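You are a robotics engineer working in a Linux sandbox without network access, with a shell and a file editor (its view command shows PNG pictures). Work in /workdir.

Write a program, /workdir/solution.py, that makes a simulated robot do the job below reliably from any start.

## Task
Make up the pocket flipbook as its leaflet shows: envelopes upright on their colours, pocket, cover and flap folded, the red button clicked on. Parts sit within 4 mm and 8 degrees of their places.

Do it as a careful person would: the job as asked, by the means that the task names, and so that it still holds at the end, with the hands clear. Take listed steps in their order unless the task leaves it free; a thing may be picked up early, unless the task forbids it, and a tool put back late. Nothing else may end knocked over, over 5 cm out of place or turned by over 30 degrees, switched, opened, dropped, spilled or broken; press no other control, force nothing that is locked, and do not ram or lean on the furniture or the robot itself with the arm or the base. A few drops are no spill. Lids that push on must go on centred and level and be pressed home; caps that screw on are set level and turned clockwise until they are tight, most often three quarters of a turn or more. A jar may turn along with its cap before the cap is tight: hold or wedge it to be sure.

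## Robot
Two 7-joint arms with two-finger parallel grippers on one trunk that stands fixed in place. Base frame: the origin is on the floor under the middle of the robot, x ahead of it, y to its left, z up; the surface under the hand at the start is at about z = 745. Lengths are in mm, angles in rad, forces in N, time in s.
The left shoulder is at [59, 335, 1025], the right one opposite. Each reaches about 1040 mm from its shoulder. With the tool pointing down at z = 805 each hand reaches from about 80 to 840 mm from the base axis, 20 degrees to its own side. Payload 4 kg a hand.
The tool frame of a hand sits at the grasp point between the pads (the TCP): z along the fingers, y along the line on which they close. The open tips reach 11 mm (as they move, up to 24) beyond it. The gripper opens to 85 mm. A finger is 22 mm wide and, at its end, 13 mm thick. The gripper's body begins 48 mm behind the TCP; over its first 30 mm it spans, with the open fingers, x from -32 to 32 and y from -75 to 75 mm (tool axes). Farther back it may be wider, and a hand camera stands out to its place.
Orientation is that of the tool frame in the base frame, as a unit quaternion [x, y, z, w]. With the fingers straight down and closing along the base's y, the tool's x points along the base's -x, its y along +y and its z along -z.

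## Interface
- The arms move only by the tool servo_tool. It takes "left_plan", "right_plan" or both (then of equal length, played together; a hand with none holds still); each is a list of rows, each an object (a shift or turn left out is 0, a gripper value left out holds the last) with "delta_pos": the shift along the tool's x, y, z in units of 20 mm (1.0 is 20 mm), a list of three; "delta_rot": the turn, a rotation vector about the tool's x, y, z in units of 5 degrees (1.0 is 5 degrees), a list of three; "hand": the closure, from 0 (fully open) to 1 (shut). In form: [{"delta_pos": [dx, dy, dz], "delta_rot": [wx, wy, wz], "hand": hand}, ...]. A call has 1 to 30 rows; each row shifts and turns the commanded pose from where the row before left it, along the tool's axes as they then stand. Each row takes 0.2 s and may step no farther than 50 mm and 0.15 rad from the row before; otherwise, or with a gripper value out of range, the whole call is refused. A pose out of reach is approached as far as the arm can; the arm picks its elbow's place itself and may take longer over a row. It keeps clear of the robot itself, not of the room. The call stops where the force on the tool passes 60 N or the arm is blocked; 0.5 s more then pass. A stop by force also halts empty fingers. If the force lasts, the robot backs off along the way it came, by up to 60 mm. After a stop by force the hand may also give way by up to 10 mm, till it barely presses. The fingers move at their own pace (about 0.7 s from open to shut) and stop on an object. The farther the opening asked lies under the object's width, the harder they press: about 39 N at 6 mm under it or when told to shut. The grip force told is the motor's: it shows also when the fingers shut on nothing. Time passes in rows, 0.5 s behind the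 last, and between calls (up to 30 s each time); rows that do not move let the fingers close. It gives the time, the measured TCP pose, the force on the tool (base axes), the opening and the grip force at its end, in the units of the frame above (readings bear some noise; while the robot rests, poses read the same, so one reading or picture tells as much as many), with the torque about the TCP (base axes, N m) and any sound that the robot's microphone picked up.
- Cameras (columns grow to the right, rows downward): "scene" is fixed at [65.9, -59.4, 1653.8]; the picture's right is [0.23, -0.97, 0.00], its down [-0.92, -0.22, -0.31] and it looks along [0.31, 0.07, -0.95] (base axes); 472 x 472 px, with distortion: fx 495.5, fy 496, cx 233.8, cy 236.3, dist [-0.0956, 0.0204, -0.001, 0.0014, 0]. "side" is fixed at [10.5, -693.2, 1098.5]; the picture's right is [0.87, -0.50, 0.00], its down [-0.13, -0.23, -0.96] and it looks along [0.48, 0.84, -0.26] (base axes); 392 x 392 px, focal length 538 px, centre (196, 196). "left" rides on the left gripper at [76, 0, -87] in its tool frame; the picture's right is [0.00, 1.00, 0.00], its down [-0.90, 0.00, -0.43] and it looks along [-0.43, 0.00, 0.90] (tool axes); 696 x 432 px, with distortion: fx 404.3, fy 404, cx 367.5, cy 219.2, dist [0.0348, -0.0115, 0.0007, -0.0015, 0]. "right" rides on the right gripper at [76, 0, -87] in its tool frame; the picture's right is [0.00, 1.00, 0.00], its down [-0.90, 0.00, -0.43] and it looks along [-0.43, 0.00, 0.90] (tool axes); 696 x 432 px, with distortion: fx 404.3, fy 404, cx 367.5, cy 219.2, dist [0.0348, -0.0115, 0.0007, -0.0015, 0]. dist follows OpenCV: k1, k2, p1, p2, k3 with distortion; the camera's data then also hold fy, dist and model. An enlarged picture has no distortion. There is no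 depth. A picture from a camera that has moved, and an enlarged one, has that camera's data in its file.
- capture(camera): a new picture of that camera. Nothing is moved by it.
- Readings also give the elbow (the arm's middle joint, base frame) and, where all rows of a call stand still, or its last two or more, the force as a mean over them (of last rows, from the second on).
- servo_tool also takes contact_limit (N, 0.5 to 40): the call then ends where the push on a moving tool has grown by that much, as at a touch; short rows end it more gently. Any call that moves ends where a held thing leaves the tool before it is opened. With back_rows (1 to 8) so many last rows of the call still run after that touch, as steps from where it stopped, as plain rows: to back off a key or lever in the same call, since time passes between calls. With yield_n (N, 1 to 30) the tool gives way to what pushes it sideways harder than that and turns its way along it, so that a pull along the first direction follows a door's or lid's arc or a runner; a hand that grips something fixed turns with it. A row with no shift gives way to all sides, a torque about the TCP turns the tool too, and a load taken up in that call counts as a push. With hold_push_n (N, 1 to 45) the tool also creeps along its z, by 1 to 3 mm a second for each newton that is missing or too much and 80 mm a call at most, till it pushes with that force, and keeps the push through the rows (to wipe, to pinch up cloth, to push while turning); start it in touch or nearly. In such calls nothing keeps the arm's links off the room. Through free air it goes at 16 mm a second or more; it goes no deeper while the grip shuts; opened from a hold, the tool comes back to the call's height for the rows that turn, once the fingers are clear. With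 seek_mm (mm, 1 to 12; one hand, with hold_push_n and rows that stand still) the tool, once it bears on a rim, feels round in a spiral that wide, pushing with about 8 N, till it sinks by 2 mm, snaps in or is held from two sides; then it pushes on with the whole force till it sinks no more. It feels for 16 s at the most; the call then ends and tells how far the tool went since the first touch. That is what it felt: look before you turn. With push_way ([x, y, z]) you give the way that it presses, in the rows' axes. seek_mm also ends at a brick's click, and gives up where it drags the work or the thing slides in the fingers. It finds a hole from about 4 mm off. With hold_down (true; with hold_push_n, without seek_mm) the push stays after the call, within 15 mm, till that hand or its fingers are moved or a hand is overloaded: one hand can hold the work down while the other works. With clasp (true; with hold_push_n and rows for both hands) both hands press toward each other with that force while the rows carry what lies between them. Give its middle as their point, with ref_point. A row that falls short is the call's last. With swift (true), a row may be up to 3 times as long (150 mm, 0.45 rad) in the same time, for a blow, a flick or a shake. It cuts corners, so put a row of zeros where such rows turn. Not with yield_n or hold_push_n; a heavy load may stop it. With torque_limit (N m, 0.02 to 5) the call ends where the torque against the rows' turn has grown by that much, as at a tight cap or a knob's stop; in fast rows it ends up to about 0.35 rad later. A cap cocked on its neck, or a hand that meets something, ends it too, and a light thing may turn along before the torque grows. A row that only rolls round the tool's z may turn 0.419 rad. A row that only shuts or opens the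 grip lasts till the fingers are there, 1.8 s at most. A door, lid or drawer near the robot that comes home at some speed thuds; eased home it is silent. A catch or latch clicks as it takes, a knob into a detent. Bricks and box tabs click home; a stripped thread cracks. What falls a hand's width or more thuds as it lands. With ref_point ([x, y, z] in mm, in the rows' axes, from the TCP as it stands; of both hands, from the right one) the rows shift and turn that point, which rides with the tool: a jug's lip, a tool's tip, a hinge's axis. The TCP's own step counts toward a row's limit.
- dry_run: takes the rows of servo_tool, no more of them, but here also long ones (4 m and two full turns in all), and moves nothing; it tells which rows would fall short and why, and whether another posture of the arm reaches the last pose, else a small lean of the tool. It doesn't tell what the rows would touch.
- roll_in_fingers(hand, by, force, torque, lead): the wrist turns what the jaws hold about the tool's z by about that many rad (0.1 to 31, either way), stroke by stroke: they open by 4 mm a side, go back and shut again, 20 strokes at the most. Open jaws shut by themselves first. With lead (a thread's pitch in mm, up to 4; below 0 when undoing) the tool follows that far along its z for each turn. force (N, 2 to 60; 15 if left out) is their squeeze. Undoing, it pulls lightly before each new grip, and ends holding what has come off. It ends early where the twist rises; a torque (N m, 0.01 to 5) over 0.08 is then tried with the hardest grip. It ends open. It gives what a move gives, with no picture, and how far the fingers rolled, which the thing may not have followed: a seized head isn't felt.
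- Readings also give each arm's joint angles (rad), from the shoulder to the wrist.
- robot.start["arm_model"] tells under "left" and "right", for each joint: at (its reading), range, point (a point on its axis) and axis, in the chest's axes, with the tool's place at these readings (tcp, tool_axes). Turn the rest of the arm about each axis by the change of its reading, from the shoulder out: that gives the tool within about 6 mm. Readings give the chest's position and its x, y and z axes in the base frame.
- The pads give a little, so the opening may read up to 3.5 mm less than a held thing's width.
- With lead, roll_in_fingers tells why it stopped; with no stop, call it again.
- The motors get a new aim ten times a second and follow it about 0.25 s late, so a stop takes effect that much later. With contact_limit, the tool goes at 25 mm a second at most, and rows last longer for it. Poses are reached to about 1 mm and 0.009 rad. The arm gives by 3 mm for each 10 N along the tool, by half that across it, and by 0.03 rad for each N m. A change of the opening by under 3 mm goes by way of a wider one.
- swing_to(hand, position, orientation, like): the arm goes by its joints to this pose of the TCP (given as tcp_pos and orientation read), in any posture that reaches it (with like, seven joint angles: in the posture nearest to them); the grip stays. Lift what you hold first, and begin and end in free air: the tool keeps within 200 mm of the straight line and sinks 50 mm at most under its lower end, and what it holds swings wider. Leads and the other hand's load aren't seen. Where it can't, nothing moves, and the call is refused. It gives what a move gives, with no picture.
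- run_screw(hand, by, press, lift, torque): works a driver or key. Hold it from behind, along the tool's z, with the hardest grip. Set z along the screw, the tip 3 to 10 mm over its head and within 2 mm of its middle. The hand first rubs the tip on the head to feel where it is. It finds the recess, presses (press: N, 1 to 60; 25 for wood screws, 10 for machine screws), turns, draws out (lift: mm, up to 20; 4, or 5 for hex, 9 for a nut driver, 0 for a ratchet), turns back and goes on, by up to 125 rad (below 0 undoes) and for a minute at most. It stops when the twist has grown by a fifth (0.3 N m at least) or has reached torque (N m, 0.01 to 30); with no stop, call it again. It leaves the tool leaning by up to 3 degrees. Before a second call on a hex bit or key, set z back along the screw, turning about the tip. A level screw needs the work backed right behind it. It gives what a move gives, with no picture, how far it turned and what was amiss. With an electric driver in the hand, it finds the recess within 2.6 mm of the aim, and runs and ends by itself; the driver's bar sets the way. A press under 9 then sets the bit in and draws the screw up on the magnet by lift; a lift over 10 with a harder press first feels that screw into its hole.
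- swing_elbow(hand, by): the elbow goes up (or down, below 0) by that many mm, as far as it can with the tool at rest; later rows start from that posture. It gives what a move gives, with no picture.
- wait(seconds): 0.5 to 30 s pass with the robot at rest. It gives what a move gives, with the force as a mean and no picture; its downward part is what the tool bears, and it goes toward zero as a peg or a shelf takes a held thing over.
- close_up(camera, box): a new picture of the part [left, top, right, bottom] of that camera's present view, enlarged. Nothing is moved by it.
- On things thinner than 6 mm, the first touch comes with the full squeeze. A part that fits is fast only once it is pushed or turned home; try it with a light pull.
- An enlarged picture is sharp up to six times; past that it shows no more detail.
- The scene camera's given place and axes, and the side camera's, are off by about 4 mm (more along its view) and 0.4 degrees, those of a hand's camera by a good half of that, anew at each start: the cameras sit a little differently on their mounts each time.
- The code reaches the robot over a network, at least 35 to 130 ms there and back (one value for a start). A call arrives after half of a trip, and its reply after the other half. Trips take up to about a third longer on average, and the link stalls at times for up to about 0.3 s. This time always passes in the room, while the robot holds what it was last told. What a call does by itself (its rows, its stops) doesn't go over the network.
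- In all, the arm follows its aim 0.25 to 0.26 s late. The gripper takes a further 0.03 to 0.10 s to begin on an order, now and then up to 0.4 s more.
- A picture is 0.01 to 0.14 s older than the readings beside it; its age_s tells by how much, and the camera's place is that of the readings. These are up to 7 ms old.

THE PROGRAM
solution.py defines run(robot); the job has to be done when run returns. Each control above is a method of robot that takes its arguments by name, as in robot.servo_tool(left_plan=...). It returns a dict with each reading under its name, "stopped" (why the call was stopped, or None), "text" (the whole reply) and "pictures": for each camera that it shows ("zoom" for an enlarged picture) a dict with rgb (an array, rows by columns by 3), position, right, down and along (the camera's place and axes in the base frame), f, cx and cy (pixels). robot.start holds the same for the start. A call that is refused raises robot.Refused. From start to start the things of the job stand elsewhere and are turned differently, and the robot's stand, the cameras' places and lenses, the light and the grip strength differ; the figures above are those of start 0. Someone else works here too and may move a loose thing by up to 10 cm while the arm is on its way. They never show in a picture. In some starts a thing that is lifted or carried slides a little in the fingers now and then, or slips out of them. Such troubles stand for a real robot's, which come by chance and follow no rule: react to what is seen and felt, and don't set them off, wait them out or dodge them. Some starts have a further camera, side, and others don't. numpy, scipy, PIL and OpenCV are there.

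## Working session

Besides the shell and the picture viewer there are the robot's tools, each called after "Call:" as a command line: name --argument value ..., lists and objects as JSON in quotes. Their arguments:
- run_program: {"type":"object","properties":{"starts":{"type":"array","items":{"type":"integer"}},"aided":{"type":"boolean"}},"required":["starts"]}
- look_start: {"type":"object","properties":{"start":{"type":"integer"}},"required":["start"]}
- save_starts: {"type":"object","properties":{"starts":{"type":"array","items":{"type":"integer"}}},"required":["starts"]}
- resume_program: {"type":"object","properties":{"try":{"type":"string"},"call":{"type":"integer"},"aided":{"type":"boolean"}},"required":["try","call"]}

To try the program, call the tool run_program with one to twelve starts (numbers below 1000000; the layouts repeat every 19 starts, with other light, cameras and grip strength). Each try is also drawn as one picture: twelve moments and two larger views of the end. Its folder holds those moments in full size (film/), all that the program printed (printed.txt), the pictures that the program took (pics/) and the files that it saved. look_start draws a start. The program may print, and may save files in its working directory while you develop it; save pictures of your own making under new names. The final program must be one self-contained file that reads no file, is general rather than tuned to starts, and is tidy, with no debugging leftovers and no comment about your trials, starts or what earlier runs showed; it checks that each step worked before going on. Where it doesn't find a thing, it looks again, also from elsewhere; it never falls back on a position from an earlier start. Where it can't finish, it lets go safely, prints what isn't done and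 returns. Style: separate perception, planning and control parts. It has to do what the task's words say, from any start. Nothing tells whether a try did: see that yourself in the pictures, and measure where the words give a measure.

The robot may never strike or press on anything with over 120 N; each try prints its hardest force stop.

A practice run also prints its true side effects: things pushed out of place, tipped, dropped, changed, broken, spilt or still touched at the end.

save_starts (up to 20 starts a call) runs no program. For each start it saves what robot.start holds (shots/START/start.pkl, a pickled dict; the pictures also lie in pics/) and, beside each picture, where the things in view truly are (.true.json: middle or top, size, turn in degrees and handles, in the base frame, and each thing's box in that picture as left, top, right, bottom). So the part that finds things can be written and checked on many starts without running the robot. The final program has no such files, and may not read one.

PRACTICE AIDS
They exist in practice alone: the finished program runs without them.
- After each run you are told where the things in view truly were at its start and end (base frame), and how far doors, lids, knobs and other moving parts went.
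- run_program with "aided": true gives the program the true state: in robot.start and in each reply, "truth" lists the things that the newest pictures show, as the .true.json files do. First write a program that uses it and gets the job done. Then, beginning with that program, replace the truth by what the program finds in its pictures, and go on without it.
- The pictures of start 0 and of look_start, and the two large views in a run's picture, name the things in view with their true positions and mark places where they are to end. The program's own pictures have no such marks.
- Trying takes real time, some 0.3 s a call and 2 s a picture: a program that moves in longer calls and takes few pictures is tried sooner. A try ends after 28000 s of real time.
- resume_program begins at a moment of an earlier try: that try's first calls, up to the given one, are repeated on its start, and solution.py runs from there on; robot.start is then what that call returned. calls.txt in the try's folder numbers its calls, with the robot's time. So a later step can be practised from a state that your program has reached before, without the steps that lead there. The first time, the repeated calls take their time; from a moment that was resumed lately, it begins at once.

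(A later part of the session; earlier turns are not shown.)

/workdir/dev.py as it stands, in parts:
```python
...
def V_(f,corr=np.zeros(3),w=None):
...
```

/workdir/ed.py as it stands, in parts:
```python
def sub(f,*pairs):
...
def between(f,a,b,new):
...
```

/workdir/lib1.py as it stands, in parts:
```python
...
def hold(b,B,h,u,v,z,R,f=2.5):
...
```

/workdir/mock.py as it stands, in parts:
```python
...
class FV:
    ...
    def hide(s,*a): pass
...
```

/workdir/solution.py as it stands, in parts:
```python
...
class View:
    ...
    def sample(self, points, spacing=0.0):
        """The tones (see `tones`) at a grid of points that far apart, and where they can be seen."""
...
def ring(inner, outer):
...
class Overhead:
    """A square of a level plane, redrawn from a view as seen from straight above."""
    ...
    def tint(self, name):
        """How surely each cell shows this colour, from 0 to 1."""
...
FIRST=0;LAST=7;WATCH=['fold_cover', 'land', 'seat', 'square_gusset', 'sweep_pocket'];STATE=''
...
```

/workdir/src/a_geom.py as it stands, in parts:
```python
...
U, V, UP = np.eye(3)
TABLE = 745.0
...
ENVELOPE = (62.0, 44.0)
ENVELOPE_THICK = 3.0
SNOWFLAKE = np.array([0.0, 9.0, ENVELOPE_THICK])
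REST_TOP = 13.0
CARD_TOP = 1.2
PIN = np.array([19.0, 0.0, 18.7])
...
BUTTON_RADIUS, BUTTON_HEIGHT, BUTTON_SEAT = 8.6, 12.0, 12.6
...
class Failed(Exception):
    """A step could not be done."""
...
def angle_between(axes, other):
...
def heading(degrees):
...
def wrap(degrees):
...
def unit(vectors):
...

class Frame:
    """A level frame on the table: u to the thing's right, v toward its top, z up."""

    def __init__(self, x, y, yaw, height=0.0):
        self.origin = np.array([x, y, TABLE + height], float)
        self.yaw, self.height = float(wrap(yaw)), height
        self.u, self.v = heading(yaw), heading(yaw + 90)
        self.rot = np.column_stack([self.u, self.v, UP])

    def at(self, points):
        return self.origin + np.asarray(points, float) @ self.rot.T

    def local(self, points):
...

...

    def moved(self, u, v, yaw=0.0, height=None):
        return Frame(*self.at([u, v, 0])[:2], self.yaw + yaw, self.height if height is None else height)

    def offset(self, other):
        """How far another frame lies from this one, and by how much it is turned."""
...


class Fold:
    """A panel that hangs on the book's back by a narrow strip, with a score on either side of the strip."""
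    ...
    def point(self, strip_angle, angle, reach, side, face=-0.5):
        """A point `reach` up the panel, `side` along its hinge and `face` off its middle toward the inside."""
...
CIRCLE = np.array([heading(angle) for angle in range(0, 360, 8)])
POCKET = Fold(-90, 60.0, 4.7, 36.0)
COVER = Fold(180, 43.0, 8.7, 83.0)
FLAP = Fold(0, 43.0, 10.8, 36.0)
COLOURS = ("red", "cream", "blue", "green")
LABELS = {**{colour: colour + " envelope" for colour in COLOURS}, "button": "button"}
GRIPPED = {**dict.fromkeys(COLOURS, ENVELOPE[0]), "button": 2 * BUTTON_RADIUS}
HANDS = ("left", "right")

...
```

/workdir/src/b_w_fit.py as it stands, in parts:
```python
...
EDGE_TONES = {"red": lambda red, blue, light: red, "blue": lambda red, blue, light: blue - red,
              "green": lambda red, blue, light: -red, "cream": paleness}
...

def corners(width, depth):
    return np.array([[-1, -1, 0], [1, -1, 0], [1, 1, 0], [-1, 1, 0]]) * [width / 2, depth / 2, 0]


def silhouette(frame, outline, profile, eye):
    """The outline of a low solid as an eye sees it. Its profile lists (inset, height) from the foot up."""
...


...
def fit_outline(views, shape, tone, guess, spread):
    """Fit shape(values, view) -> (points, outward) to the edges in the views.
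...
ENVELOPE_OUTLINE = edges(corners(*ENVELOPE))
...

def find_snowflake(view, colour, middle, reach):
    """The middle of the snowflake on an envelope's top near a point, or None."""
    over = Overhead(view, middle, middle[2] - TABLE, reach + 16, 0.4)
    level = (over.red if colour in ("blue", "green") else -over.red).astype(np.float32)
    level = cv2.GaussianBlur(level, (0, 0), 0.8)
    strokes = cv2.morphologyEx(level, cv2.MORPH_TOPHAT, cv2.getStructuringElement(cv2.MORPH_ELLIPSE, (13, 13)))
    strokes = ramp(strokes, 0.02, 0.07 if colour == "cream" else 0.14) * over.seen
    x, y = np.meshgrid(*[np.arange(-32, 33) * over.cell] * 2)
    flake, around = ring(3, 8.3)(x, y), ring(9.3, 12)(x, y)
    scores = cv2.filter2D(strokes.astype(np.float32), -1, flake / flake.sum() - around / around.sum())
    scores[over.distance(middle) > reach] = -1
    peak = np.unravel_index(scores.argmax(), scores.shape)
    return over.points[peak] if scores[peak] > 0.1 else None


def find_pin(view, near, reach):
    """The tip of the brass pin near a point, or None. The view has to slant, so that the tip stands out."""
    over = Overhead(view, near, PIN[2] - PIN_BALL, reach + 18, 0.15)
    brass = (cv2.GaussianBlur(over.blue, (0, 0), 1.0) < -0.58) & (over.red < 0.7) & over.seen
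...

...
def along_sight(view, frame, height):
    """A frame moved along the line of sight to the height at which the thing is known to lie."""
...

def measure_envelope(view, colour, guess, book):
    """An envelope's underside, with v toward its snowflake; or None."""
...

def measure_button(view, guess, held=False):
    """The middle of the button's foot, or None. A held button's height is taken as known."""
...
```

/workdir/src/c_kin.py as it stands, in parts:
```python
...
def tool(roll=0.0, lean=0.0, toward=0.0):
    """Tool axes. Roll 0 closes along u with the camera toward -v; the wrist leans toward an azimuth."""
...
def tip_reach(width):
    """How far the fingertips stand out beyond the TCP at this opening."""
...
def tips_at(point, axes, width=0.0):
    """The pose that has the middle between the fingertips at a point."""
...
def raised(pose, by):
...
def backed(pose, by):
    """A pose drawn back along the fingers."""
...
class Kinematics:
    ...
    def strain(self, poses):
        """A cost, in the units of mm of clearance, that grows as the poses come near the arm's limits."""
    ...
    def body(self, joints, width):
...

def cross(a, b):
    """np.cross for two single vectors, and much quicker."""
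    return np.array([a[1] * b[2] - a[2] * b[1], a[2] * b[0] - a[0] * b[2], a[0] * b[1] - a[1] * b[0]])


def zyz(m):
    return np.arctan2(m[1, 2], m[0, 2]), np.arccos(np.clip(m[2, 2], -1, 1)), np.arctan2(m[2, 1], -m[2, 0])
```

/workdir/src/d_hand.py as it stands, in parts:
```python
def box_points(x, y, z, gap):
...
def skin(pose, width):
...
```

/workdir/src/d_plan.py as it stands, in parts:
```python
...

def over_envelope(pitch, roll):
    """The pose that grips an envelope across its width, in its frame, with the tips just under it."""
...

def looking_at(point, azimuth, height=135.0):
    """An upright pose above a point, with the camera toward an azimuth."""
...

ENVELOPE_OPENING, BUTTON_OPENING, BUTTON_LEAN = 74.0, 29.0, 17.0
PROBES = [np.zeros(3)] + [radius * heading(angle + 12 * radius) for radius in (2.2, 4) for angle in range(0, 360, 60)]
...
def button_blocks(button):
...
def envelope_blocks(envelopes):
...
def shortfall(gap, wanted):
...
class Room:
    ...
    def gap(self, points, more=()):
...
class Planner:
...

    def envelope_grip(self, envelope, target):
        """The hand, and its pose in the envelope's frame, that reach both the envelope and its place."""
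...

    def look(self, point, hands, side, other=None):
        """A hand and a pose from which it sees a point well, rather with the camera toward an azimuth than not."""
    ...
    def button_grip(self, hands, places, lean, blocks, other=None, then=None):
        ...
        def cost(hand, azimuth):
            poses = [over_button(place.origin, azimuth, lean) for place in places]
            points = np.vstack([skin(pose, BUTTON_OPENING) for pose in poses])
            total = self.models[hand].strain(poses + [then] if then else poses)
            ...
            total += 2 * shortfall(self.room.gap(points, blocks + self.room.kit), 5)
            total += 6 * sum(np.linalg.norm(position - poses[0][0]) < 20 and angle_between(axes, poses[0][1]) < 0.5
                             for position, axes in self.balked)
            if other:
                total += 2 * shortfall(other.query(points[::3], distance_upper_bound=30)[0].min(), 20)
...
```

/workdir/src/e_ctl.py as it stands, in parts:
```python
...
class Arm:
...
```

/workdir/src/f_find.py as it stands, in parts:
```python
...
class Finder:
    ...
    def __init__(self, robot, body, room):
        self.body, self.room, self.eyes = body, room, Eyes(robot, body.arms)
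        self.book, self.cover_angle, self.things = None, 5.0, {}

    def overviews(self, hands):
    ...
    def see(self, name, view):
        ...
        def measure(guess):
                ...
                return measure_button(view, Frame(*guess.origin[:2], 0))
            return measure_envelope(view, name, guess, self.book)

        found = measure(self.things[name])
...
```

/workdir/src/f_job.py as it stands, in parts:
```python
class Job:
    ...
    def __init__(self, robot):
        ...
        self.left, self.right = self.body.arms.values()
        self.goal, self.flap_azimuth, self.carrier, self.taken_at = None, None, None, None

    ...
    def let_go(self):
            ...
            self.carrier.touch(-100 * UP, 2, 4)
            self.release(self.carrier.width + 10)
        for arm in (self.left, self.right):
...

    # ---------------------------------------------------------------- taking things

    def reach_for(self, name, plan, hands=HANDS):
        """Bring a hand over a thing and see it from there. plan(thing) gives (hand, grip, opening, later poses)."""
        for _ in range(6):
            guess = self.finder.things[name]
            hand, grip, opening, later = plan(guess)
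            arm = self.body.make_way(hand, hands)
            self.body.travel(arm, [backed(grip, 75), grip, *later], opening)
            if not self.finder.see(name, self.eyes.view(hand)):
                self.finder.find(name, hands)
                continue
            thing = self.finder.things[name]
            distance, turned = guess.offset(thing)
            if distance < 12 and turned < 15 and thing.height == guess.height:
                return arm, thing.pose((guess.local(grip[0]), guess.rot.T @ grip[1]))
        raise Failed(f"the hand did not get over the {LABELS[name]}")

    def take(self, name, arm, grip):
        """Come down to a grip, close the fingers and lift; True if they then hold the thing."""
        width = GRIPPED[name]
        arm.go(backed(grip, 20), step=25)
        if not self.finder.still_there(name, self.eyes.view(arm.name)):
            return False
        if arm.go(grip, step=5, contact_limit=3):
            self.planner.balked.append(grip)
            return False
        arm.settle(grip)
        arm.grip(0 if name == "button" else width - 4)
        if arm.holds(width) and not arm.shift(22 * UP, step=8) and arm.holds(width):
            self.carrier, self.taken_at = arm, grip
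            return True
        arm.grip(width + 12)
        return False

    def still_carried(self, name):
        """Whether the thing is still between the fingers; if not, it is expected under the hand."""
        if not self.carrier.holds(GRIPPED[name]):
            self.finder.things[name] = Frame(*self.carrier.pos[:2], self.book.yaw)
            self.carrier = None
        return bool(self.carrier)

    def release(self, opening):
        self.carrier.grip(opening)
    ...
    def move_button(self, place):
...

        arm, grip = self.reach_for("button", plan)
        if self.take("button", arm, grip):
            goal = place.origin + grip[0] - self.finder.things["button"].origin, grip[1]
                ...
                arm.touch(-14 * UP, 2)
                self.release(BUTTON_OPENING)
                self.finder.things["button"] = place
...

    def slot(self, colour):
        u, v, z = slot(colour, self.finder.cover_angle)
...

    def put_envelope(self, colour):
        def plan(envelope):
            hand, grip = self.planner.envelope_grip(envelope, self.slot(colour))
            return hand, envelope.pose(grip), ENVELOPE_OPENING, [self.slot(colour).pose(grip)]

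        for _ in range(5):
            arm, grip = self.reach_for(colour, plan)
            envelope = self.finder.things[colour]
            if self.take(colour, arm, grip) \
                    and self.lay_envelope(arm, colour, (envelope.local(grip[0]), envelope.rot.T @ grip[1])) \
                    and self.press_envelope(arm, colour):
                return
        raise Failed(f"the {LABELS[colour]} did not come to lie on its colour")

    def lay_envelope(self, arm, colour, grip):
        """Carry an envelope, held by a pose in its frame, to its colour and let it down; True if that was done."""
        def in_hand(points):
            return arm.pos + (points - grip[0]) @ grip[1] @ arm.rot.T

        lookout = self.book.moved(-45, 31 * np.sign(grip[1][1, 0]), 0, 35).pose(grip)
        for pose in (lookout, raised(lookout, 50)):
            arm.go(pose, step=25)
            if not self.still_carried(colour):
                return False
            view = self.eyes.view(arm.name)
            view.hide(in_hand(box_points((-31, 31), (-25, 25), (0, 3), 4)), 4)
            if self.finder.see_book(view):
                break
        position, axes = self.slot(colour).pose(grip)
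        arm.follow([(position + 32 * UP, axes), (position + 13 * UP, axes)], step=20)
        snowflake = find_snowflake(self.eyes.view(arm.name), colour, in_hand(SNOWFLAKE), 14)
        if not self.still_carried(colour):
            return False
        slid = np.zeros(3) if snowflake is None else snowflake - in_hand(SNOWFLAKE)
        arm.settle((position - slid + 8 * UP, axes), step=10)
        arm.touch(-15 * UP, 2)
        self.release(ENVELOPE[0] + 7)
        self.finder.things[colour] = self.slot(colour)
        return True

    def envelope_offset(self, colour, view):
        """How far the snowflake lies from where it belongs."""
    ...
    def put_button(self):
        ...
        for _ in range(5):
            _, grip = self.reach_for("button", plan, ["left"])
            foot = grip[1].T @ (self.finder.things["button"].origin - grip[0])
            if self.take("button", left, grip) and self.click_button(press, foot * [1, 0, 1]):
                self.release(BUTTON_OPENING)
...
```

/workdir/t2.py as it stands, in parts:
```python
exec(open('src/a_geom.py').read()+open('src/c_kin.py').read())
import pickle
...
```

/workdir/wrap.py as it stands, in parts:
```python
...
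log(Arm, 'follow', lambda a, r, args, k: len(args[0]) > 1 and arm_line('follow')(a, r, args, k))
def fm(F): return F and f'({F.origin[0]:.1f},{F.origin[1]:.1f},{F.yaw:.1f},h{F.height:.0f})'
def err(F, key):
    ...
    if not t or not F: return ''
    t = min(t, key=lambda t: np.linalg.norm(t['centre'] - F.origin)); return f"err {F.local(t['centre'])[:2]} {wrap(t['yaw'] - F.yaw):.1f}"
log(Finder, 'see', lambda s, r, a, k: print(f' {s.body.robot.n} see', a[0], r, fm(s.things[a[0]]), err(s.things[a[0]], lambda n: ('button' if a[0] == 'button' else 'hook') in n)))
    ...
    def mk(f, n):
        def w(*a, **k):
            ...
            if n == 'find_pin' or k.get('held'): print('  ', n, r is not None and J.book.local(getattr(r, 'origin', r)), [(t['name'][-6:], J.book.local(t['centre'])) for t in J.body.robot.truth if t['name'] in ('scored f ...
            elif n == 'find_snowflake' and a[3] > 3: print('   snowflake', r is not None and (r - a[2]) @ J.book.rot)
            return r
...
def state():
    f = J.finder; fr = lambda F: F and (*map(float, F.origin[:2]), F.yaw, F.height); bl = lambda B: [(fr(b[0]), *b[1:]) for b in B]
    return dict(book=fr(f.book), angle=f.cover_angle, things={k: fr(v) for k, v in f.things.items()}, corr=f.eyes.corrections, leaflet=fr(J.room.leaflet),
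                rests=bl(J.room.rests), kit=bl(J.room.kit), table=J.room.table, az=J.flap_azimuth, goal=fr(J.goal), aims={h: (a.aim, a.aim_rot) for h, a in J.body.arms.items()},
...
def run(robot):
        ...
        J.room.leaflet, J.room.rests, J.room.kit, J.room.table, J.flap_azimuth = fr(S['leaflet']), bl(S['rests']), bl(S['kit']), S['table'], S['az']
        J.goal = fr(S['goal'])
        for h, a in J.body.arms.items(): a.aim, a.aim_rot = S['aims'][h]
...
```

```bash
cd /workdir; cat > e1.py <<'EOF'
from ed import *
between('src/a_geom.py','class Frame:','    def at(self','''class Frame:
    """A frame on the table, level unless a normal is given: u to the thing's right, v toward its top, z up."""

    def __init__(self, x, y, yaw, height=0.0, normal=UP):
        self.origin = np.array([x, y, TABLE + height], float)
        self.yaw, self.height, self.normal = float(wrap(yaw)), height, normal
        self.u = unit(cross(heading(yaw + 90), normal))
        self.v = cross(normal, self.u)
        self.rot = np.column_stack([self.u, self.v, normal])

''')
sub('src/a_geom.py','''class Frame:''','''def cross(a, b):
    """np.cross for two single vectors, and much quicker."""
    return np.array([a[1] * b[2] - a[2] * b[1], a[2] * b[0] - a[0] * b[2], a[0] * b[1] - a[1] * b[0]])


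class Frame:''')
between('src/c_kin.py','def cross(a, b)','def zyz','')
open('src/a_geom.py','a').write('''

def sheet(width, depth, height):
    """Points all over a level rectangle."""
    u, v = np.meshgrid(*(np.linspace(-size / 2, size / 2, int(size / 1.5)) for size in (width, depth)))
    return np.column_stack([u.ravel(), v.ravel(), np.full(u.size, height)])


def open_book_top(cover_angle):
    """Points all over the open book, in its frame."""
    x, y = (axis.reshape(-1, 1) for axis in np.meshgrid(np.linspace(0, 1, 40), np.linspace(-1, 1, 60)))
    face = CARD_TOP - 0.5
    return np.vstack([sheet(105, 120, CARD_TOP), COVER.point(0, cover_angle, COVER.length * x, 60 * y, face),
                      FLAP.point(0, FLAP_ANGLE, FLAP.length * x, 45 * y, face),
                      POCKET.point(0, POCKET_ANGLE, POCKET.length * x, 27.5 * x + (39 - 29.5 * x) * y, face),
                      PIN * U + 5 * CIRCLE + 8.5 * UP, PIN + 1.9 * CIRCLE])


def resting_plane(envelope, ground):
    """The plane (normal, offset) in which an envelope comes to rest, if let down on the table and these points."""
    under = np.all(np.abs(envelope.local(ground)[:, :2]) < np.array(ENVELOPE) / 2, 1)
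    foot = envelope.at(corners(*ENVELOPE)) * [1, 1, 0] + TABLE * UP
    planes = ConvexHull(np.vstack([ground[under], foot, foot - 5 * UP])).equations
    planes = planes[planes[:, 2] > 0.5]
    plane = planes[((planes[:, :2] @ envelope.origin[:2] + planes[:, 3]) / planes[:, 2]).argmax()]
    return plane[:3], -plane[3]
''')
sub('src/a_geom.py','''def sheet(''','''def corners(width, depth):
    return np.array([[-1, -1, 0], [1, -1, 0], [1, 1, 0], [-1, 1, 0]]) * [width / 2, depth / 2, 0]


def sheet(''','FLAP = Fold(0, 43.0, 10.8, 36.0)\n','FLAP = Fold(0, 43.0, 10.8, 36.0)\nPOCKET_ANGLE, FLAP_ANGLE = 20.0, 22.0\n')
between('src/b_w_fit.py','def corners(width','def silhouette','')
between('src/b_w_fit.py','def find_snowflake','def find_pin','''def find_snowflake(view, colour, middle, reach):
    """The middle of the six-armed snowflake on an envelope of this colour, level with a point and near it; or None."""
    def mean(image, weights):
        return cv2.filter2D(image.astype(np.float32), -1, weights / np.count_nonzero(weights))

    over = Overhead(view, middle, middle[2] - TABLE, reach + 13, 0.5)
    x, y = np.meshgrid(*[np.arange(-24, 25) * over.cell] * 2)
    arms, around, disc = (ring(*radii)(x, y) for radii in ((3.5, 8), (9.3, 12), (0, 12)))
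    level = cv2.GaussianBlur(over.red, (0, 0), 0.7)
    sixfold = np.hypot(*(mean(level, arms * wave(6 * np.arctan2(y, x))) for wave in (np.cos, np.sin)))
    scores = sixfold / np.sqrt(np.abs(mean(level ** 2, disc) - mean(level, disc) ** 2) + 0.02 ** 2)
    paper = 1 - sum(map(over.tint, ("red", "blue", "green"))) if colour == "cream" else over.tint(colour)
    scores[(over.distance(middle) > reach) | (mean(paper * over.seen, around) < 0.4)] = 0
    peak = np.unravel_index(scores.argmax(), scores.shape)
    return over.points[peak] if scores[peak] > 0.3 else None


''')
between('src/b_w_fit.py','def measure_envelope','def measure_button','''def measure_envelope(view, colour, guess):
    """The underside of an envelope that lies level on its rest or on the table, with v toward its snowflake; or None."""
    values, share = fit_outline([view], envelope_shape, EDGE_TONES[colour],
                                [*guess.origin[:2], guess.yaw, REST_TOP - ENVELOPE_THICK], [20, 20, 10, 10])
    if share < 0.55 or not -12 < values[3] < REST_TOP + 8:
        return None
    frame = along_sight(view, Frame(*values), REST_TOP if values[3] > 5 else 0.0)
    for candidate in (frame, frame.moved(0, 0, 180)):
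        if find_snowflake(view, colour, candidate.at(SNOWFLAKE), 3) is not None:
            return candidate
    return None


def outline_contrast(view, envelope):
    """How much of an envelope's outline shows as an edge of any kind, less the share of edges inside it."""
    points, outward = ENVELOPE_OUTLINE
    lines = points[:, None] + np.arange(-7, 1.5, 2)[:, None] * outward[:, None] + ENVELOPE_THICK * UP
    values, seen = view.sample(envelope.at(lines))
    jumps = np.linalg.norm(np.diff(values, axis=2), axis=0)
    jumps = jumps / (jumps + 0.1) * seen.all(1, keepdims=True)
    return jumps[:, -1].mean() - jumps[:, :-1].mean()


def measure_fallen(view, colour, near, ground):
    """The underside of an envelope that may lie aslant on other things, from its snowflake and outline; or None."""
    def lying(yaw, normal, offset):
        sight = snowflake - view.position
        top = snowflake + sight * (offset + ENVELOPE_THICK - normal @ snowflake) / (normal @ sight)
        x, y, z = top - Frame(0, 0, yaw, 0, normal).rot @ SNOWFLAKE
        return Frame(x, y, yaw, z - TABLE, normal)

    def settled(yaw, height, shift):
        return lying(yaw, *resting_plane(lying(yaw, UP, TABLE + height).moved(*shift), ground))

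    snowflake = find_snowflake(view, colour, np.r_[near[:2], TABLE + 7], 90)
    if snowflake is None:
        return None
    ground = ground[np.linalg.norm(ground - snowflake, axis=1) < 60]
    doubts = [(3, shift) for shift in ((0, 0), (3, 0), (-3, 0), (0, 3), (0, -3))] + [(REST_TOP, (0, 0))]
    contrast = partial(outline_contrast, view)
    yaw = max((settled(yaw, *doubt) for yaw in range(0, 360, 4) for doubt in doubts), key=contrast).yaw
    envelope = max((settled(yaw + turned, *doubt) for turned in range(-3, 4) for doubt in doubts), key=contrast)
    return envelope if contrast(envelope) > 0.05 else None


''')
between('src/d_plan.py','def over_envelope','def looking_at','''def over_envelope(roll=0, pitch=0, aside=0):
    """The pose that grips an envelope, in its frame, with the tips just under it; and the opening that it then has."""
    span, axes = ENVELOPE[roll // 90 % 2], tool(roll, pitch, 90)
    return tips_at(aside * axes[:, 0] + (0.07 * abs(pitch) - GRIP_DEPTH) * UP, axes, span), span


def finger_room(pose, span, ground):
    """How much deeper the fingers could go, on their way from open to this span, before they meet the ground."""
    x, y, z = ((ground - pose[0]) @ pose[1]).T
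    beyond = np.abs(y) - span / 2
    room = z - tip_reach(span) + 6.5 * (beyond > 14)
    return room[(np.abs(x) < 12.5) & (beyond > 1) & (beyond < 20)].min(initial=skin(pose, span)[:, 2].min() - TABLE)


''')
sub('src/d_plan.py','ENVELOPE_OPENING, BUTTON_OPENING, BUTTON_LEAN = 74.0, 29.0, 17.0','''GRIP_PLAY, GRIP_DEPTH, BUTTON_LEAN = 12.0, 2.0, 17.0
BUTTON_WIDTH = 2 * BUTTON_RADIUS
ENVELOPE_GRIPS = [*product((0, 180), (0, 7, -7, -14), [0]), *product((90, 270), [0], [0]),
                  *product(range(0, 360, 90), [0], (-11, 11))]''')
between('src/d_plan.py','    def envelope_grip','    def look(','''    def balks(self, pose):
        """How many grips like this one have failed."""
        return sum(np.linalg.norm(position - pose[0]) < 8 and angle_between(axes, pose[1]) < 0.5
                   for position, axes in self.balked)

    def envelope_grip(self, envelope, target, ground):
        """The hand, its pose in the envelope's frame, and its span, that suit both the envelope and its place."""
        def cost(choice):
            hand, (roll, pitch, aside) = choice
            model, (grip, span) = self.models[hand], over_envelope(roll, pitch, aside)
            pick, place = envelope.pose(grip), target.pose(grip)
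            room = finger_room(pick, span, ground)
            return (model.strain([raised(pick, 75), pick, place]) - 0.004 * model.outward * pick[0][1]
                    + 2 * (roll != 0) + 0.3 * abs(pitch) + 0.1 * abs(aside) + 6 * self.balks(pick)
                    + 2 * shortfall(room, 0) + 10 * shortfall(room + GRIP_DEPTH, -0.5)
                    + 5 * shortfall(finger_room(place, span, ground) + GRIP_DEPTH, -2)
                    + shortfall(self.room.gap(skin(pick, span + GRIP_PLAY)[::5] + 15 * UP), 3))

        hand, style = min(product(self.models, ENVELOPE_GRIPS), key=cost)
        return hand, *over_envelope(*style)

''')
sub('src/d_plan.py','''            total += 6 * sum(np.linalg.norm(position - poses[0][0]) < 20 and angle_between(axes, poses[0][1]) < 0.5
                             for position, axes in self.balked)
''','''            total += 6 * self.balks(poses[0])
''','skin(pose, BUTTON_OPENING)','skin(pose, BUTTON_WIDTH + GRIP_PLAY)')
sub('src/a_geom.py','GRIPPED = {**dict.fromkeys(COLOURS, ENVELOPE[0]), "button": 2 * BUTTON_RADIUS}\n','')
sub('src/f_find.py','''        self.book, self.cover_angle, self.things = None, 5.0, {}
''','''        self.book, self.cover_angle, self.things, self.lifted = None, 5.0, {}, set()

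    def slot(self, colour):
        u, v, z = slot(colour, self.cover_angle)
        return self.book.moved(u, v, 0, z)

    def ground(self, colour):
        """Points on top of all that an envelope may lie on or beside."""
        others = [self.slot(other) if other in self.lifted else self.things[other] for other in COLOURS if other != colour]
        blocks = self.room.rests + envelope_blocks(others) + button_blocks(self.things["button"])
        return np.vstack([self.book.at(open_book_top(self.cover_angle))]
                         + [frame.at(sheet(2 * width, 2 * depth, height)) for frame, width, depth, height in blocks])
''','''            return measure_envelope(view, name, guess, self.book)
''','''            if name in self.lifted:
                self.see_book(view)
                return measure_fallen(view, name, guess.origin, self.ground(name))
            return measure_envelope(view, name, guess)
''')
between('src/f_job.py','    def reach_for(','    def release(','''    def reach_for(self, name, plan, hands=HANDS):
        """Bring a hand over a thing and see it from there. plan(thing) gives (hand, grip, span, later poses)."""
        for _ in range(6):
            guess = self.finder.things[name]
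            hand, grip, span, later = plan(guess)
            arm = self.body.make_way(hand, hands)
            self.body.travel(arm, [backed(grip, 75), grip, *later], span + GRIP_PLAY)
            if not self.finder.see(name, self.eyes.view(hand)):
                self.finder.find(name, hands)
                continue
            thing = self.finder.things[name]
            distance, turned = guess.offset(thing)
            if distance < (4 if name in self.finder.lifted else 12) and turned < 15 \\
                    and abs(thing.height - guess.height) < 4:
                return arm, thing.pose(guess.local_pose(grip)), span
        raise Failed(f"the hand did not get over the {LABELS[name]}")

    def take(self, name, arm, grip, span):
        """Come down to a grip, or as near as the ground lets, close the fingers and lift; True if they then hold."""
        arm.go(backed(grip, 22), step=25)
        if not self.finder.still_there(name, self.eyes.view(arm.name)):
            return False
        growth = tip_reach(span) - tip_reach(arm.width)
        landed = arm.go(backed(grip, -growth), step=5, contact_limit=2.5)
        short = landed * ((grip[0] - arm.pos) @ grip[1][:, 2] + growth + 0.2)
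        if short < 5:
            arm.settle(backed(grip, short), within=0.4)
            arm.grip(0 if name == "button" else span - 4)
            self.finder.lifted.add(name)
            self.taken_at, self.span = backed(grip, short), span
            if arm.holds(span) and not arm.shift(22 * UP, step=8) and arm.holds(span):
                self.carrier = arm
                return True
            arm.grip(span + GRIP_PLAY)
        self.planner.balked.append(grip)
        return False

    def still_carried(self, name):
        """Whether the thing is still between the fingers; if not, it is expected under the hand."""
        arm = self.carrier
        if not arm.holds(self.span):
            turned = Rotation.from_matrix(arm.rot @ self.taken_at[1].T).as_euler("zyx", degrees=True)[0]
            self.finder.things[name] = Frame(*arm.pos[:2], self.finder.things[name].yaw + turned, 30)
            self.carrier = None
        return bool(self.carrier)

''')
sub('src/a_geom.py','''    def moved(''','''    def local_pose(self, pose):
        return self.local(pose[0]), self.rot.T @ pose[1]

    def moved(''')
between('src/f_job.py','    def release(','    # ------','''    def release(self, play=GRIP_PLAY):
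        self.carrier.grip(self.span + play)
        self.body.rise(self.carrier)
        self.carrier = None

''')
between('src/f_job.py','    def slot(self','    def envelope_offset','''    def put_envelope(self, colour):
        def plan(envelope):
            target = self.finder.slot(colour)
            hand, grip, span = self.planner.envelope_grip(envelope, target, self.finder.ground(colour))
            return hand, envelope.pose(grip), span, [target.pose(grip)]

        for _ in range(8):
            arm, *grip = self.reach_for(colour, plan)
            if self.take(colour, arm, *grip) and self.lay_envelope(arm, colour) and self.press_envelope(arm, colour):
                return
        raise Failed(f"the {LABELS[colour]} did not come to lie on its colour")

    def lay_envelope(self, arm, colour):
        """Carry an envelope to its colour and let it down; True if that was done."""
        def in_hand(points):
            return arm.pos + (points - grip[0]) @ grip[1] @ arm.rot.T

        grip = self.finder.things[colour].local_pose(self.taken_at)
        lookout = self.book.moved(*(31 * grip[1][:2, 0] - [45, 0]), 0, 35).pose(grip)
        for pose in (lookout, raised(lookout, 50)):
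            arm.go(pose, step=25)
            if not self.still_carried(colour):
                return False
            view = self.eyes.view(arm.name)
            view.hide(in_hand(box_points((-31, 31), (-25, 25), (0, 3), 4)), 4)
            if self.finder.see_book(view):
                break
        position, axes = self.finder.slot(colour).pose(grip)
        arm.follow([(position + 32 * UP, axes), (position + 13 * UP, axes)], step=20)
        snowflake = find_snowflake(self.eyes.view(arm.name), colour, in_hand(SNOWFLAKE), 14)
        if not self.still_carried(colour):
            return False
        slid = np.zeros(3) if snowflake is None else snowflake - in_hand(SNOWFLAKE)
        arm.settle((position - slid + 8 * UP, axes), step=10)
        arm.touch(-15 * UP, 2)
        self.release(7)
        self.finder.things[colour] = self.finder.slot(colour)
        return True

''')
s=open('src/f_job.py').read().replace('self.slot(','self.finder.slot(').replace('self.release(BUTTON_OPENING)','self.release()').replace('BUTTON_OPENING','BUTTON_WIDTH'); open('src/f_job.py','w').write(s)
sub('src/f_job.py','self.release(self.carrier.width + 10)','self.release()',
 'self.goal, self.flap_azimuth, self.carrier, self.taken_at = None, None, None, None','self.goal, self.flap_azimuth = None, None\n        self.carrier, self.taken_at, self.span = None, None, None',
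 '''        arm, grip = self.reach_for("button", plan)
        if self.take("button", arm, grip):''','''        arm, grip, span = self.reach_for("button", plan)
        if self.take("button", arm, grip, span):''',
 '_, grip = self.reach_for("button", plan, ["left"])','_, grip, span = self.reach_for("button", plan, ["left"])','self.take("button", left, grip)','self.take("button", left, grip, span)')
sub('wrap.py',"return dict(book=fr(f.book),","return dict(lifted=f.lifted, book=fr(f.book),","        J.goal = fr(S['goal'])","        J.goal = fr(S['goal']); f.lifted = S.get('lifted', set(COLOURS[:max(0, FIRST - 2)]))",
 "def fm(F): return F and f'({F.origin[0]:.1f},{F.origin[1]:.1f},{F.yaw:.1f},h{F.height:.0f})'","def fm(F): return F and f'({F.origin[0]:.1f},{F.origin[1]:.1f},{F.yaw:.1f},h{F.height:.0f}' + (f',t{np.degrees(np.arccos(min(1, F.normal[2]))):.0f})' if F.normal[2] < 1 else ')')",
 '''return f"err {F.local(t['centre'])[:2]} {wrap(t['yaw'] - F.yaw):.1f}"''','''return f"err {F.local(t['centre'])[:2]} {wrap(t['yaw'] - F.yaw):.1f} z{t['centre'][2] - 746.5:.0f} t{t['tilt']}"''',
 "elif n == 'find_snowflake' and a[3] > 3:","elif n == 'find_snowflake' and 3 < a[3] < 50:")
EOF
python e1.py; cat > exp_d.py <<'EOF'

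DROPS = None
def experiment(J):
    """each envelope is let fall a few times on its way"""
    rng = np.random.default_rng(int(abs(J.body.robot.start['left_tcp_pos'][0] * 100)) + SEED)
    steps = J.steps()
    for k in range(FIRST, 2): steps[k][1]()
    lay = Job.lay_envelope; left = {}
    def dropping(self, arm, colour):
        if not left[colour]: return lay(self, arm, colour)
        left[colour] -= 1
        grip = self.finder.things[colour].local_pose(self.taken_at)
        u, v, yaw = rng.uniform(-140, 90), rng.uniform(-65, 55), rng.normal(0, 15)
        arm.go(self.book.moved(u, v, yaw, 33).pose(grip), step=25)
        arm.grip(self.span + 8); print(f'-- DROP {colour} {u:.0f} {v:.0f} {yaw:.0f}')
        return self.still_carried(colour)
    Job.lay_envelope = dropping
    for k, colour in enumerate(COLOURS):
        if k + 2 < FIRST: continue
        left[colour] = NDROP
        pickle.dump(state(), open(f'state{k + 2}.pkl', 'wb')); print(f'== {k + 2} {colour} @call {J.body.robot.n}')
        try: J.put_envelope(colour)
        except Failed as e: print('FAILED', e); break
    J.let_go(); info('end')
SEED, NDROP = 0, 3
log(Planner, 'envelope_grip', lambda s, r, a, k: print('   grip', r[0], r[2], r[1][0], r[1][1][:, 0], f'room {finger_room(a[0].pose(r[1]), r[2], a[2]):.1f}'))
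EOF
python build.py dev exp=exp_d.py; cat > t20.py <<'EOF'
exec(open('ov.py').read())
S,P,book,things,q=state('059_start63',3)
F=Finder.__new__(Finder); F.book,F.cover_angle,F.things,F.lifted,F.room=book,S['angle'],things,{'red','cream'},P.room
for n in ('097','100','104'):
    v=V_(f'runs/059_start63/v{n}_left'); t=time.time()
    e=measure_fallen(v,'cream',np.array([404,123.]),F.ground('cream')); print(e and (e.origin,e.yaw,e.normal,outline_contrast(v,e)),time.time()-t)
t=time.time();print(P.envelope_grip(e,F.slot('cream'),F.ground('cream')),time.time()-t)
for c in COLOURS[2:]: print(P.envelope_grip(things[c],F.slot(c),F.ground(c)))
EOF
OMP_NUM_THREADS=1 python t20.py
```

```text
(array([400.74, 131.59, 746.62]), -67.0, array([ 0.  , -0.01,  1.  ]), np.float32(0.46788907)) 0.8773066997528076
(array([400.41, 131.44, 746.62]), -69.0, array([ 0.01, -0.01,  1.  ]), np.float32(0.36934707)) 0.784778356552124
(array([401.33, 131.04, 746.61]), -67.0, array([ 0.  , -0.01,  1.  ]), np.float32(0.41473877)) 1.0089282989501953
('left', (array([-0.  , -0.  , 16.43]), array([[-0., -1.,  0.],
       [-1.,  0.,  0.],
       [ 0.,  0., -1.]])), 62.0) 0.13181710243225098
('right', (array([-0.  , -0.  , 16.43]), array([[-0., -1.,  0.],
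       [-1.,  0.,  0.],
       [ 0.,  0., -1.]])), 62.0)
('right', (array([-0.  , -0.  , 16.43]), array([[-0., -1.,  0.],
       [-1.,  0.,  0.],
       [ 0.,  0., -1.]])), 62.0)
```

Call:
run_program --starts '[63,55,67]' --aided true

```text
start 63: the program ran to its end; ended at 326 s after 176 calls; force stops 0; side effects: none; picture: runs/060_start63/film.png
truly, at the start (base frame, mm): scored flipbook middle [456.0, 78.0, 755.0], turned -67.0 degrees; hook-backed envelope middle [435.0, 290.0, 759.0], turned -93.0 degrees; hook-backed envelope middle [393.0, -70.0, 759.0], turned -85.0 degrees; hook-backed envelope middle [478.0, -63.0, 759.0], turned -85.0 degrees; hook-backed envelope middle [349.0, 294.0, 759.0], turned -93.0 degrees; closure button middle [369.0, -135.0, 751.0], turned 19.0 degrees; snowy roof middle [422.0, 398.0, 775.0], turned -90.0 degrees; envelope rest middle [392.0, 292.0, 751.0], turned -3.0 degrees; window wall middle [519.0, 430.0, 780.0], turned -90.0 degrees; envelope rest middle [435.0, -66.0, 751.0], turned 5.0 degrees; scored flipbook pocket middle [388.0, 37.0, 751.0], turned to 20.0 degrees (shut 90.0, open 0.0); tall fir half middle [581.0, 410.0, 797.0], turned -90.0 degrees; scored flipbook cover middle [420.0, 164.0, 751.0], turned to 6.9 degrees (shut 90.0, open 0.0); scored flipbook gusset middle [399.0, 54.0, 746.0], turned to -0.0 degrees (shut 90.0, open 0.0); scored flipbook closure flap middle [483.0, 13.0, 752.0], turned to 22.0 degrees (shut 90.0, open 0.0); scored flipbook wing middle [475.0, 33.0, 746.0], turned to -0.0 degrees (shut 90.0, open 0.0)
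truly, at the end (base frame, mm): scored flipbook middle [350.0, 73.0, 755.0], turned -75.0 degrees; hook-backed envelope middle [382.0, 90.0, 748.0], turned -94.0 degrees; hook-backed envelope middle [393.0, -70.0, 759.0], turned -85.0 degrees; hook-backed envelope middle [478.0, -63.0, 759.0], turned -85.0 degrees; hook-backed envelope middle [349.0, 294.0, 759.0], turned -93.0 degrees; closure button middle [501.0, 197.0, 751.0], turned 22.0 degrees; snowy roof middle [422.0, 398.0, 775.0], turned -90.0 degrees; battery tea light middle [320.0, 405.0, 763.0], turned -90.0 degrees; window wall middle [519.0, 430.0, 780.0], turned -90.0 degrees; envelope rest middle [392.0, 292.0, 751.0], turned -3.0 degrees; short fir half middle [519.0, 514.0, 785.0], turned -90.0 degrees; village base middle [350.0, 630.0, 754.0], turned -90.0 degrees; gable wall middle [581.0, 494.0, 806.0], turned -90.0 degrees; door wall middle [519.0, 598.0, 796.0], turned -90.0 degrees; tall fir half middle [581.0, 410.0, 797.0], turned -90.0 degrees; window wall middle [581.0, 578.0, 790.0], turned -90.0 degrees
truly, parts that move: scored flipbook pocket turns from 90 (shut) to 0 (open) degrees: 20 at the start, 5.5 to 20 on the way, 13.5 at the end; scored flipbook cover turns from 90 (shut) to 0 (open) degrees: 6.9 at the start, 5.1 to 6.9 on the way, 5.1 at the end; scored flipbook gusset turns from 90 (shut) to 0 (open) degrees: -0 at the start, -5 to 1 on the way, 0.8 at the end; scored flipbook closure flap turns from 90 (shut) to 0 (open) degrees: 22 at the start, 1.5 to 22 on the way, 8.7 at the end; scored flipbook wing turns from 90 (shut) to 0 (open) degrees: -0 at the start, -2 to 0.9 on the way, 0.2 at the end; scored flipbook spine turns from 90 (shut) to 0 (open) degrees: -0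 at the start, -1.4 to 0.5 on the way, -1.4 at the end
FAILED the red envelope did not come to lie on its colour

start 55: the program ran to its end; ended at 366 s after 162 calls; force stops 0; side effects: none; picture: runs/060_start55/film.png
truly, at the start (base frame, mm): scored flipbook middle [437.0, -16.0, 755.0], turned -104.0 degrees; hook-backed envelope middle [440.0, 177.0, 759.0], turned -70.0 degrees; hook-backed envelope middle [452.0, -202.0, 759.0], turned -75.0 degrees; hook-backed envelope middle [535.0, -180.0, 759.0], turned -75.0 degrees; hook-backed envelope middle [360.0, 147.0, 759.0], turned -70.0 degrees; closure button middle [317.0, -11.0, 751.0], turned 150.0 degrees; snowy roof middle [472.0, 298.0, 775.0], turned -90.0 degrees; window wall middle [569.0, 330.0, 780.0], turned -90.0 degrees; tall fir half middle [631.0, 310.0, 797.0], turned -90.0 degrees; envelope rest middle [400.0, 162.0, 751.0], turned 20.0 degrees; scored flipbook cover middle [459.0, 75.0, 751.0], turned to 6.9 degrees (shut 90.0, open 0.0); envelope rest middle [493.0, -191.0, 751.0], turned 15.0 degrees; scored flipbook closure flap middle [420.0, -84.0, 752.0], turned to 22.0 degrees (shut 90.0, open 0.0); scored flipbook wing middle [425.0, -63.0, 746.0], turned to -0.0 degrees (shut 90.0, open 0.0); pocket flipbook leaflet middle [710.0, 7.0, 878.0], turned -88.0 degrees; gable wall middle [631.0, 394.0, 806.0], turned -90.0 degrees
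truly, at the end (base frame, mm): scored flipbook middle [439.0, -7.0, 755.0], turned -101.0 degrees; hook-backed envelope middle [482.0, 86.0, 748.0], turned -110.0 degrees; hook-backed envelope middle [452.0, -202.0, 759.0], turned -75.0 degrees; hook-backed envelope middle [535.0, -180.0, 759.0], turned -75.0 degrees; hook-backed envelope middle [360.0, 147.0, 759.0], turned -70.0 degrees; closure button middle [540.0, 48.0, 751.0], turned 151.0 degrees; village base middle [400.0, 530.0, 754.0], turned -90.0 degrees; battery tea light middle [370.0, 305.0, 763.0], turned -90.0 degrees; snowy roof middle [472.0, 298.0, 775.0], turned -90.0 degrees; door wall middle [569.0, 498.0, 796.0], turned -90.0 degrees; short fir half middle [569.0, 414.0, 785.0], turned -90.0 degrees; window wall middle [569.0, 330.0, 780.0], turned -90.0 degrees; window wall middle [569.0, 582.0, 790.0], turned -90.0 degrees; gable wall middle [631.0, 394.0, 806.0], turned -90.0 degrees; window wall middle [631.0, 478.0, 790.0], turned -90.0 degrees; envelope rest middle [400.0, 162.0, 751.0], turned 20.0 degrees
truly, parts that move: scored flipbook cover turns from 90 (shut) to 0 (open) degrees: 6.9 at the start, 3.1 to 6.9 on the way, 3.1 at the end; scored flipbook closure flap turns from 90 (shut) to 0 (open) degrees: 22 at the start, 18.5 to 22 on the way, 19.6 at the end; scored flipbook wing turns from 90 (shut) to 0 (open) degrees: -0 at the start, -0.9 to -0 on the way, -0.1 at the end; scored flipbook pocket turns from 90 (shut) to 0 (open) degrees: 20 at the start, 20 to 20 on the way, 20 at the end; scored flipbook spine turns from 90 (shut) to 0 (open) degrees: -0 at the start, -3.2 to -0 on the way, -3.2 at the end; scored flipbook gusset turns from 90 (shut) to 0 (open) degrees: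 -0 at the start, -1.1 to -0 on the way, -1.1 at the end
FAILED the red envelope did not come to lie on its colour

start 67: the program ran to its end; ended at 611 s after 322 calls; force stops 0; side effects: none; picture: runs/060_start67/film.png
truly, at the start (base frame, mm): scored flipbook middle [428.0, 43.0, 755.0], turned -67.0 degrees; hook-backed envelope middle [527.0, 235.0, 759.0], turned -103.0 degrees; hook-backed envelope middle [409.0, -123.0, 759.0], turned -86.0 degrees; hook-backed envelope middle [495.0, -117.0, 759.0], turned -86.0 degrees; hook-backed envelope middle [443.0, 255.0, 759.0], turned -103.0 degrees; closure button middle [338.0, -78.0, 751.0], turned -162.0 degrees; envelope rest middle [452.0, -120.0, 751.0], turned 4.0 degrees; scored flipbook closure flap middle [455.0, -22.0, 752.0], turned to 22.0 degrees (shut 90.0, open 0.0); pocket flipbook leaflet middle [707.0, 24.0, 878.0], turned -95.0 degrees; window wall middle [569.0, 380.0, 780.0], turned -90.0 degrees; scored flipbook wing middle [447.0, -2.0, 746.0], turned to -0.0 degrees (shut 90.0, open 0.0); snowy roof middle [472.0, 348.0, 775.0], turned -90.0 degrees; gable wall middle [631.0, 444.0, 806.0], turned -90.0 degrees; tall fir half middle [631.0, 360.0, 797.0], turned -90.0 degrees; short fir half middle [569.0, 464.0, 785.0], turned -90.0 degrees; scored flipbook pocket middle [360.0, 3.0, 751.0], turned to 20.0 degrees (shut 90.0, open 0.0)
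truly, at the end (base frame, mm): scored flipbook middle [431.0, 39.0, 755.0], turned -67.0 degrees; hook-backed envelope middle [424.0, 138.0, 748.0], turned -68.0 degrees; hook-backed envelope middle [409.0, -123.0, 759.0], turned -86.0 degrees; hook-backed envelope middle [335.0, 117.0, 748.0], turned -56.0 degrees; hook-backed envelope middle [402.0, 29.0, 748.0], turned -67.0 degrees; closure button middle [475.0, 153.0, 751.0], turned -162.0 degrees; battery tea light middle [370.0, 355.0, 763.0], turned -90.0 degrees; snowy roof middle [472.0, 348.0, 775.0], turned -90.0 degrees; village base middle [400.0, 580.0, 754.0], turned -90.0 degrees; short fir half middle [569.0, 464.0, 785.0], turned -90.0 degrees; window wall middle [569.0, 380.0, 780.0], turned -90.0 degrees; door wall middle [569.0, 548.0, 796.0], turned -90.0 degrees; envelope rest middle [485.0, 245.0, 751.0], turned -13.0 degrees; gable wall middle [631.0, 444.0, 806.0], turned -90.0 degrees; window wall middle [569.0, 632.0, 790.0], turned -90.0 degrees; tall fir half middle [631.0, 360.0, 797.0], turned -90.0 degrees
truly, parts that move: scored flipbook closure flap turns from 90 (shut) to 0 (open) degrees: 22 at the start, 21.1 to 22 on the way, 21.1 at the end; scored flipbook wing turns from 90 (shut) to 0 (open) degrees: -0 at the start, -0.3 to 0.5 on the way, 0.4 at the end; scored flipbook pocket turns from 90 (shut) to 0 (open) degrees: 20 at the start, 19.4 to 20 on the way, 19.4 at the end; scored flipbook gusset turns from 90 (shut) to 0 (open) degrees: -0 at the start, -1 to 0.9 on the way, 0.9 at the end; scored flipbook spine turns from 90 (shut) to 0 (open) degrees: -0 at the start, -3.3 to 0.6 on the way, -3.1 at the end; scored flipbook cover turns from 90 (shut) to 0 (open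) degrees: 6.9 at the start, 2 to 6.9 on the way, 3.1 at the end
FAILED the blue envelope did not come to lie on its colour
```

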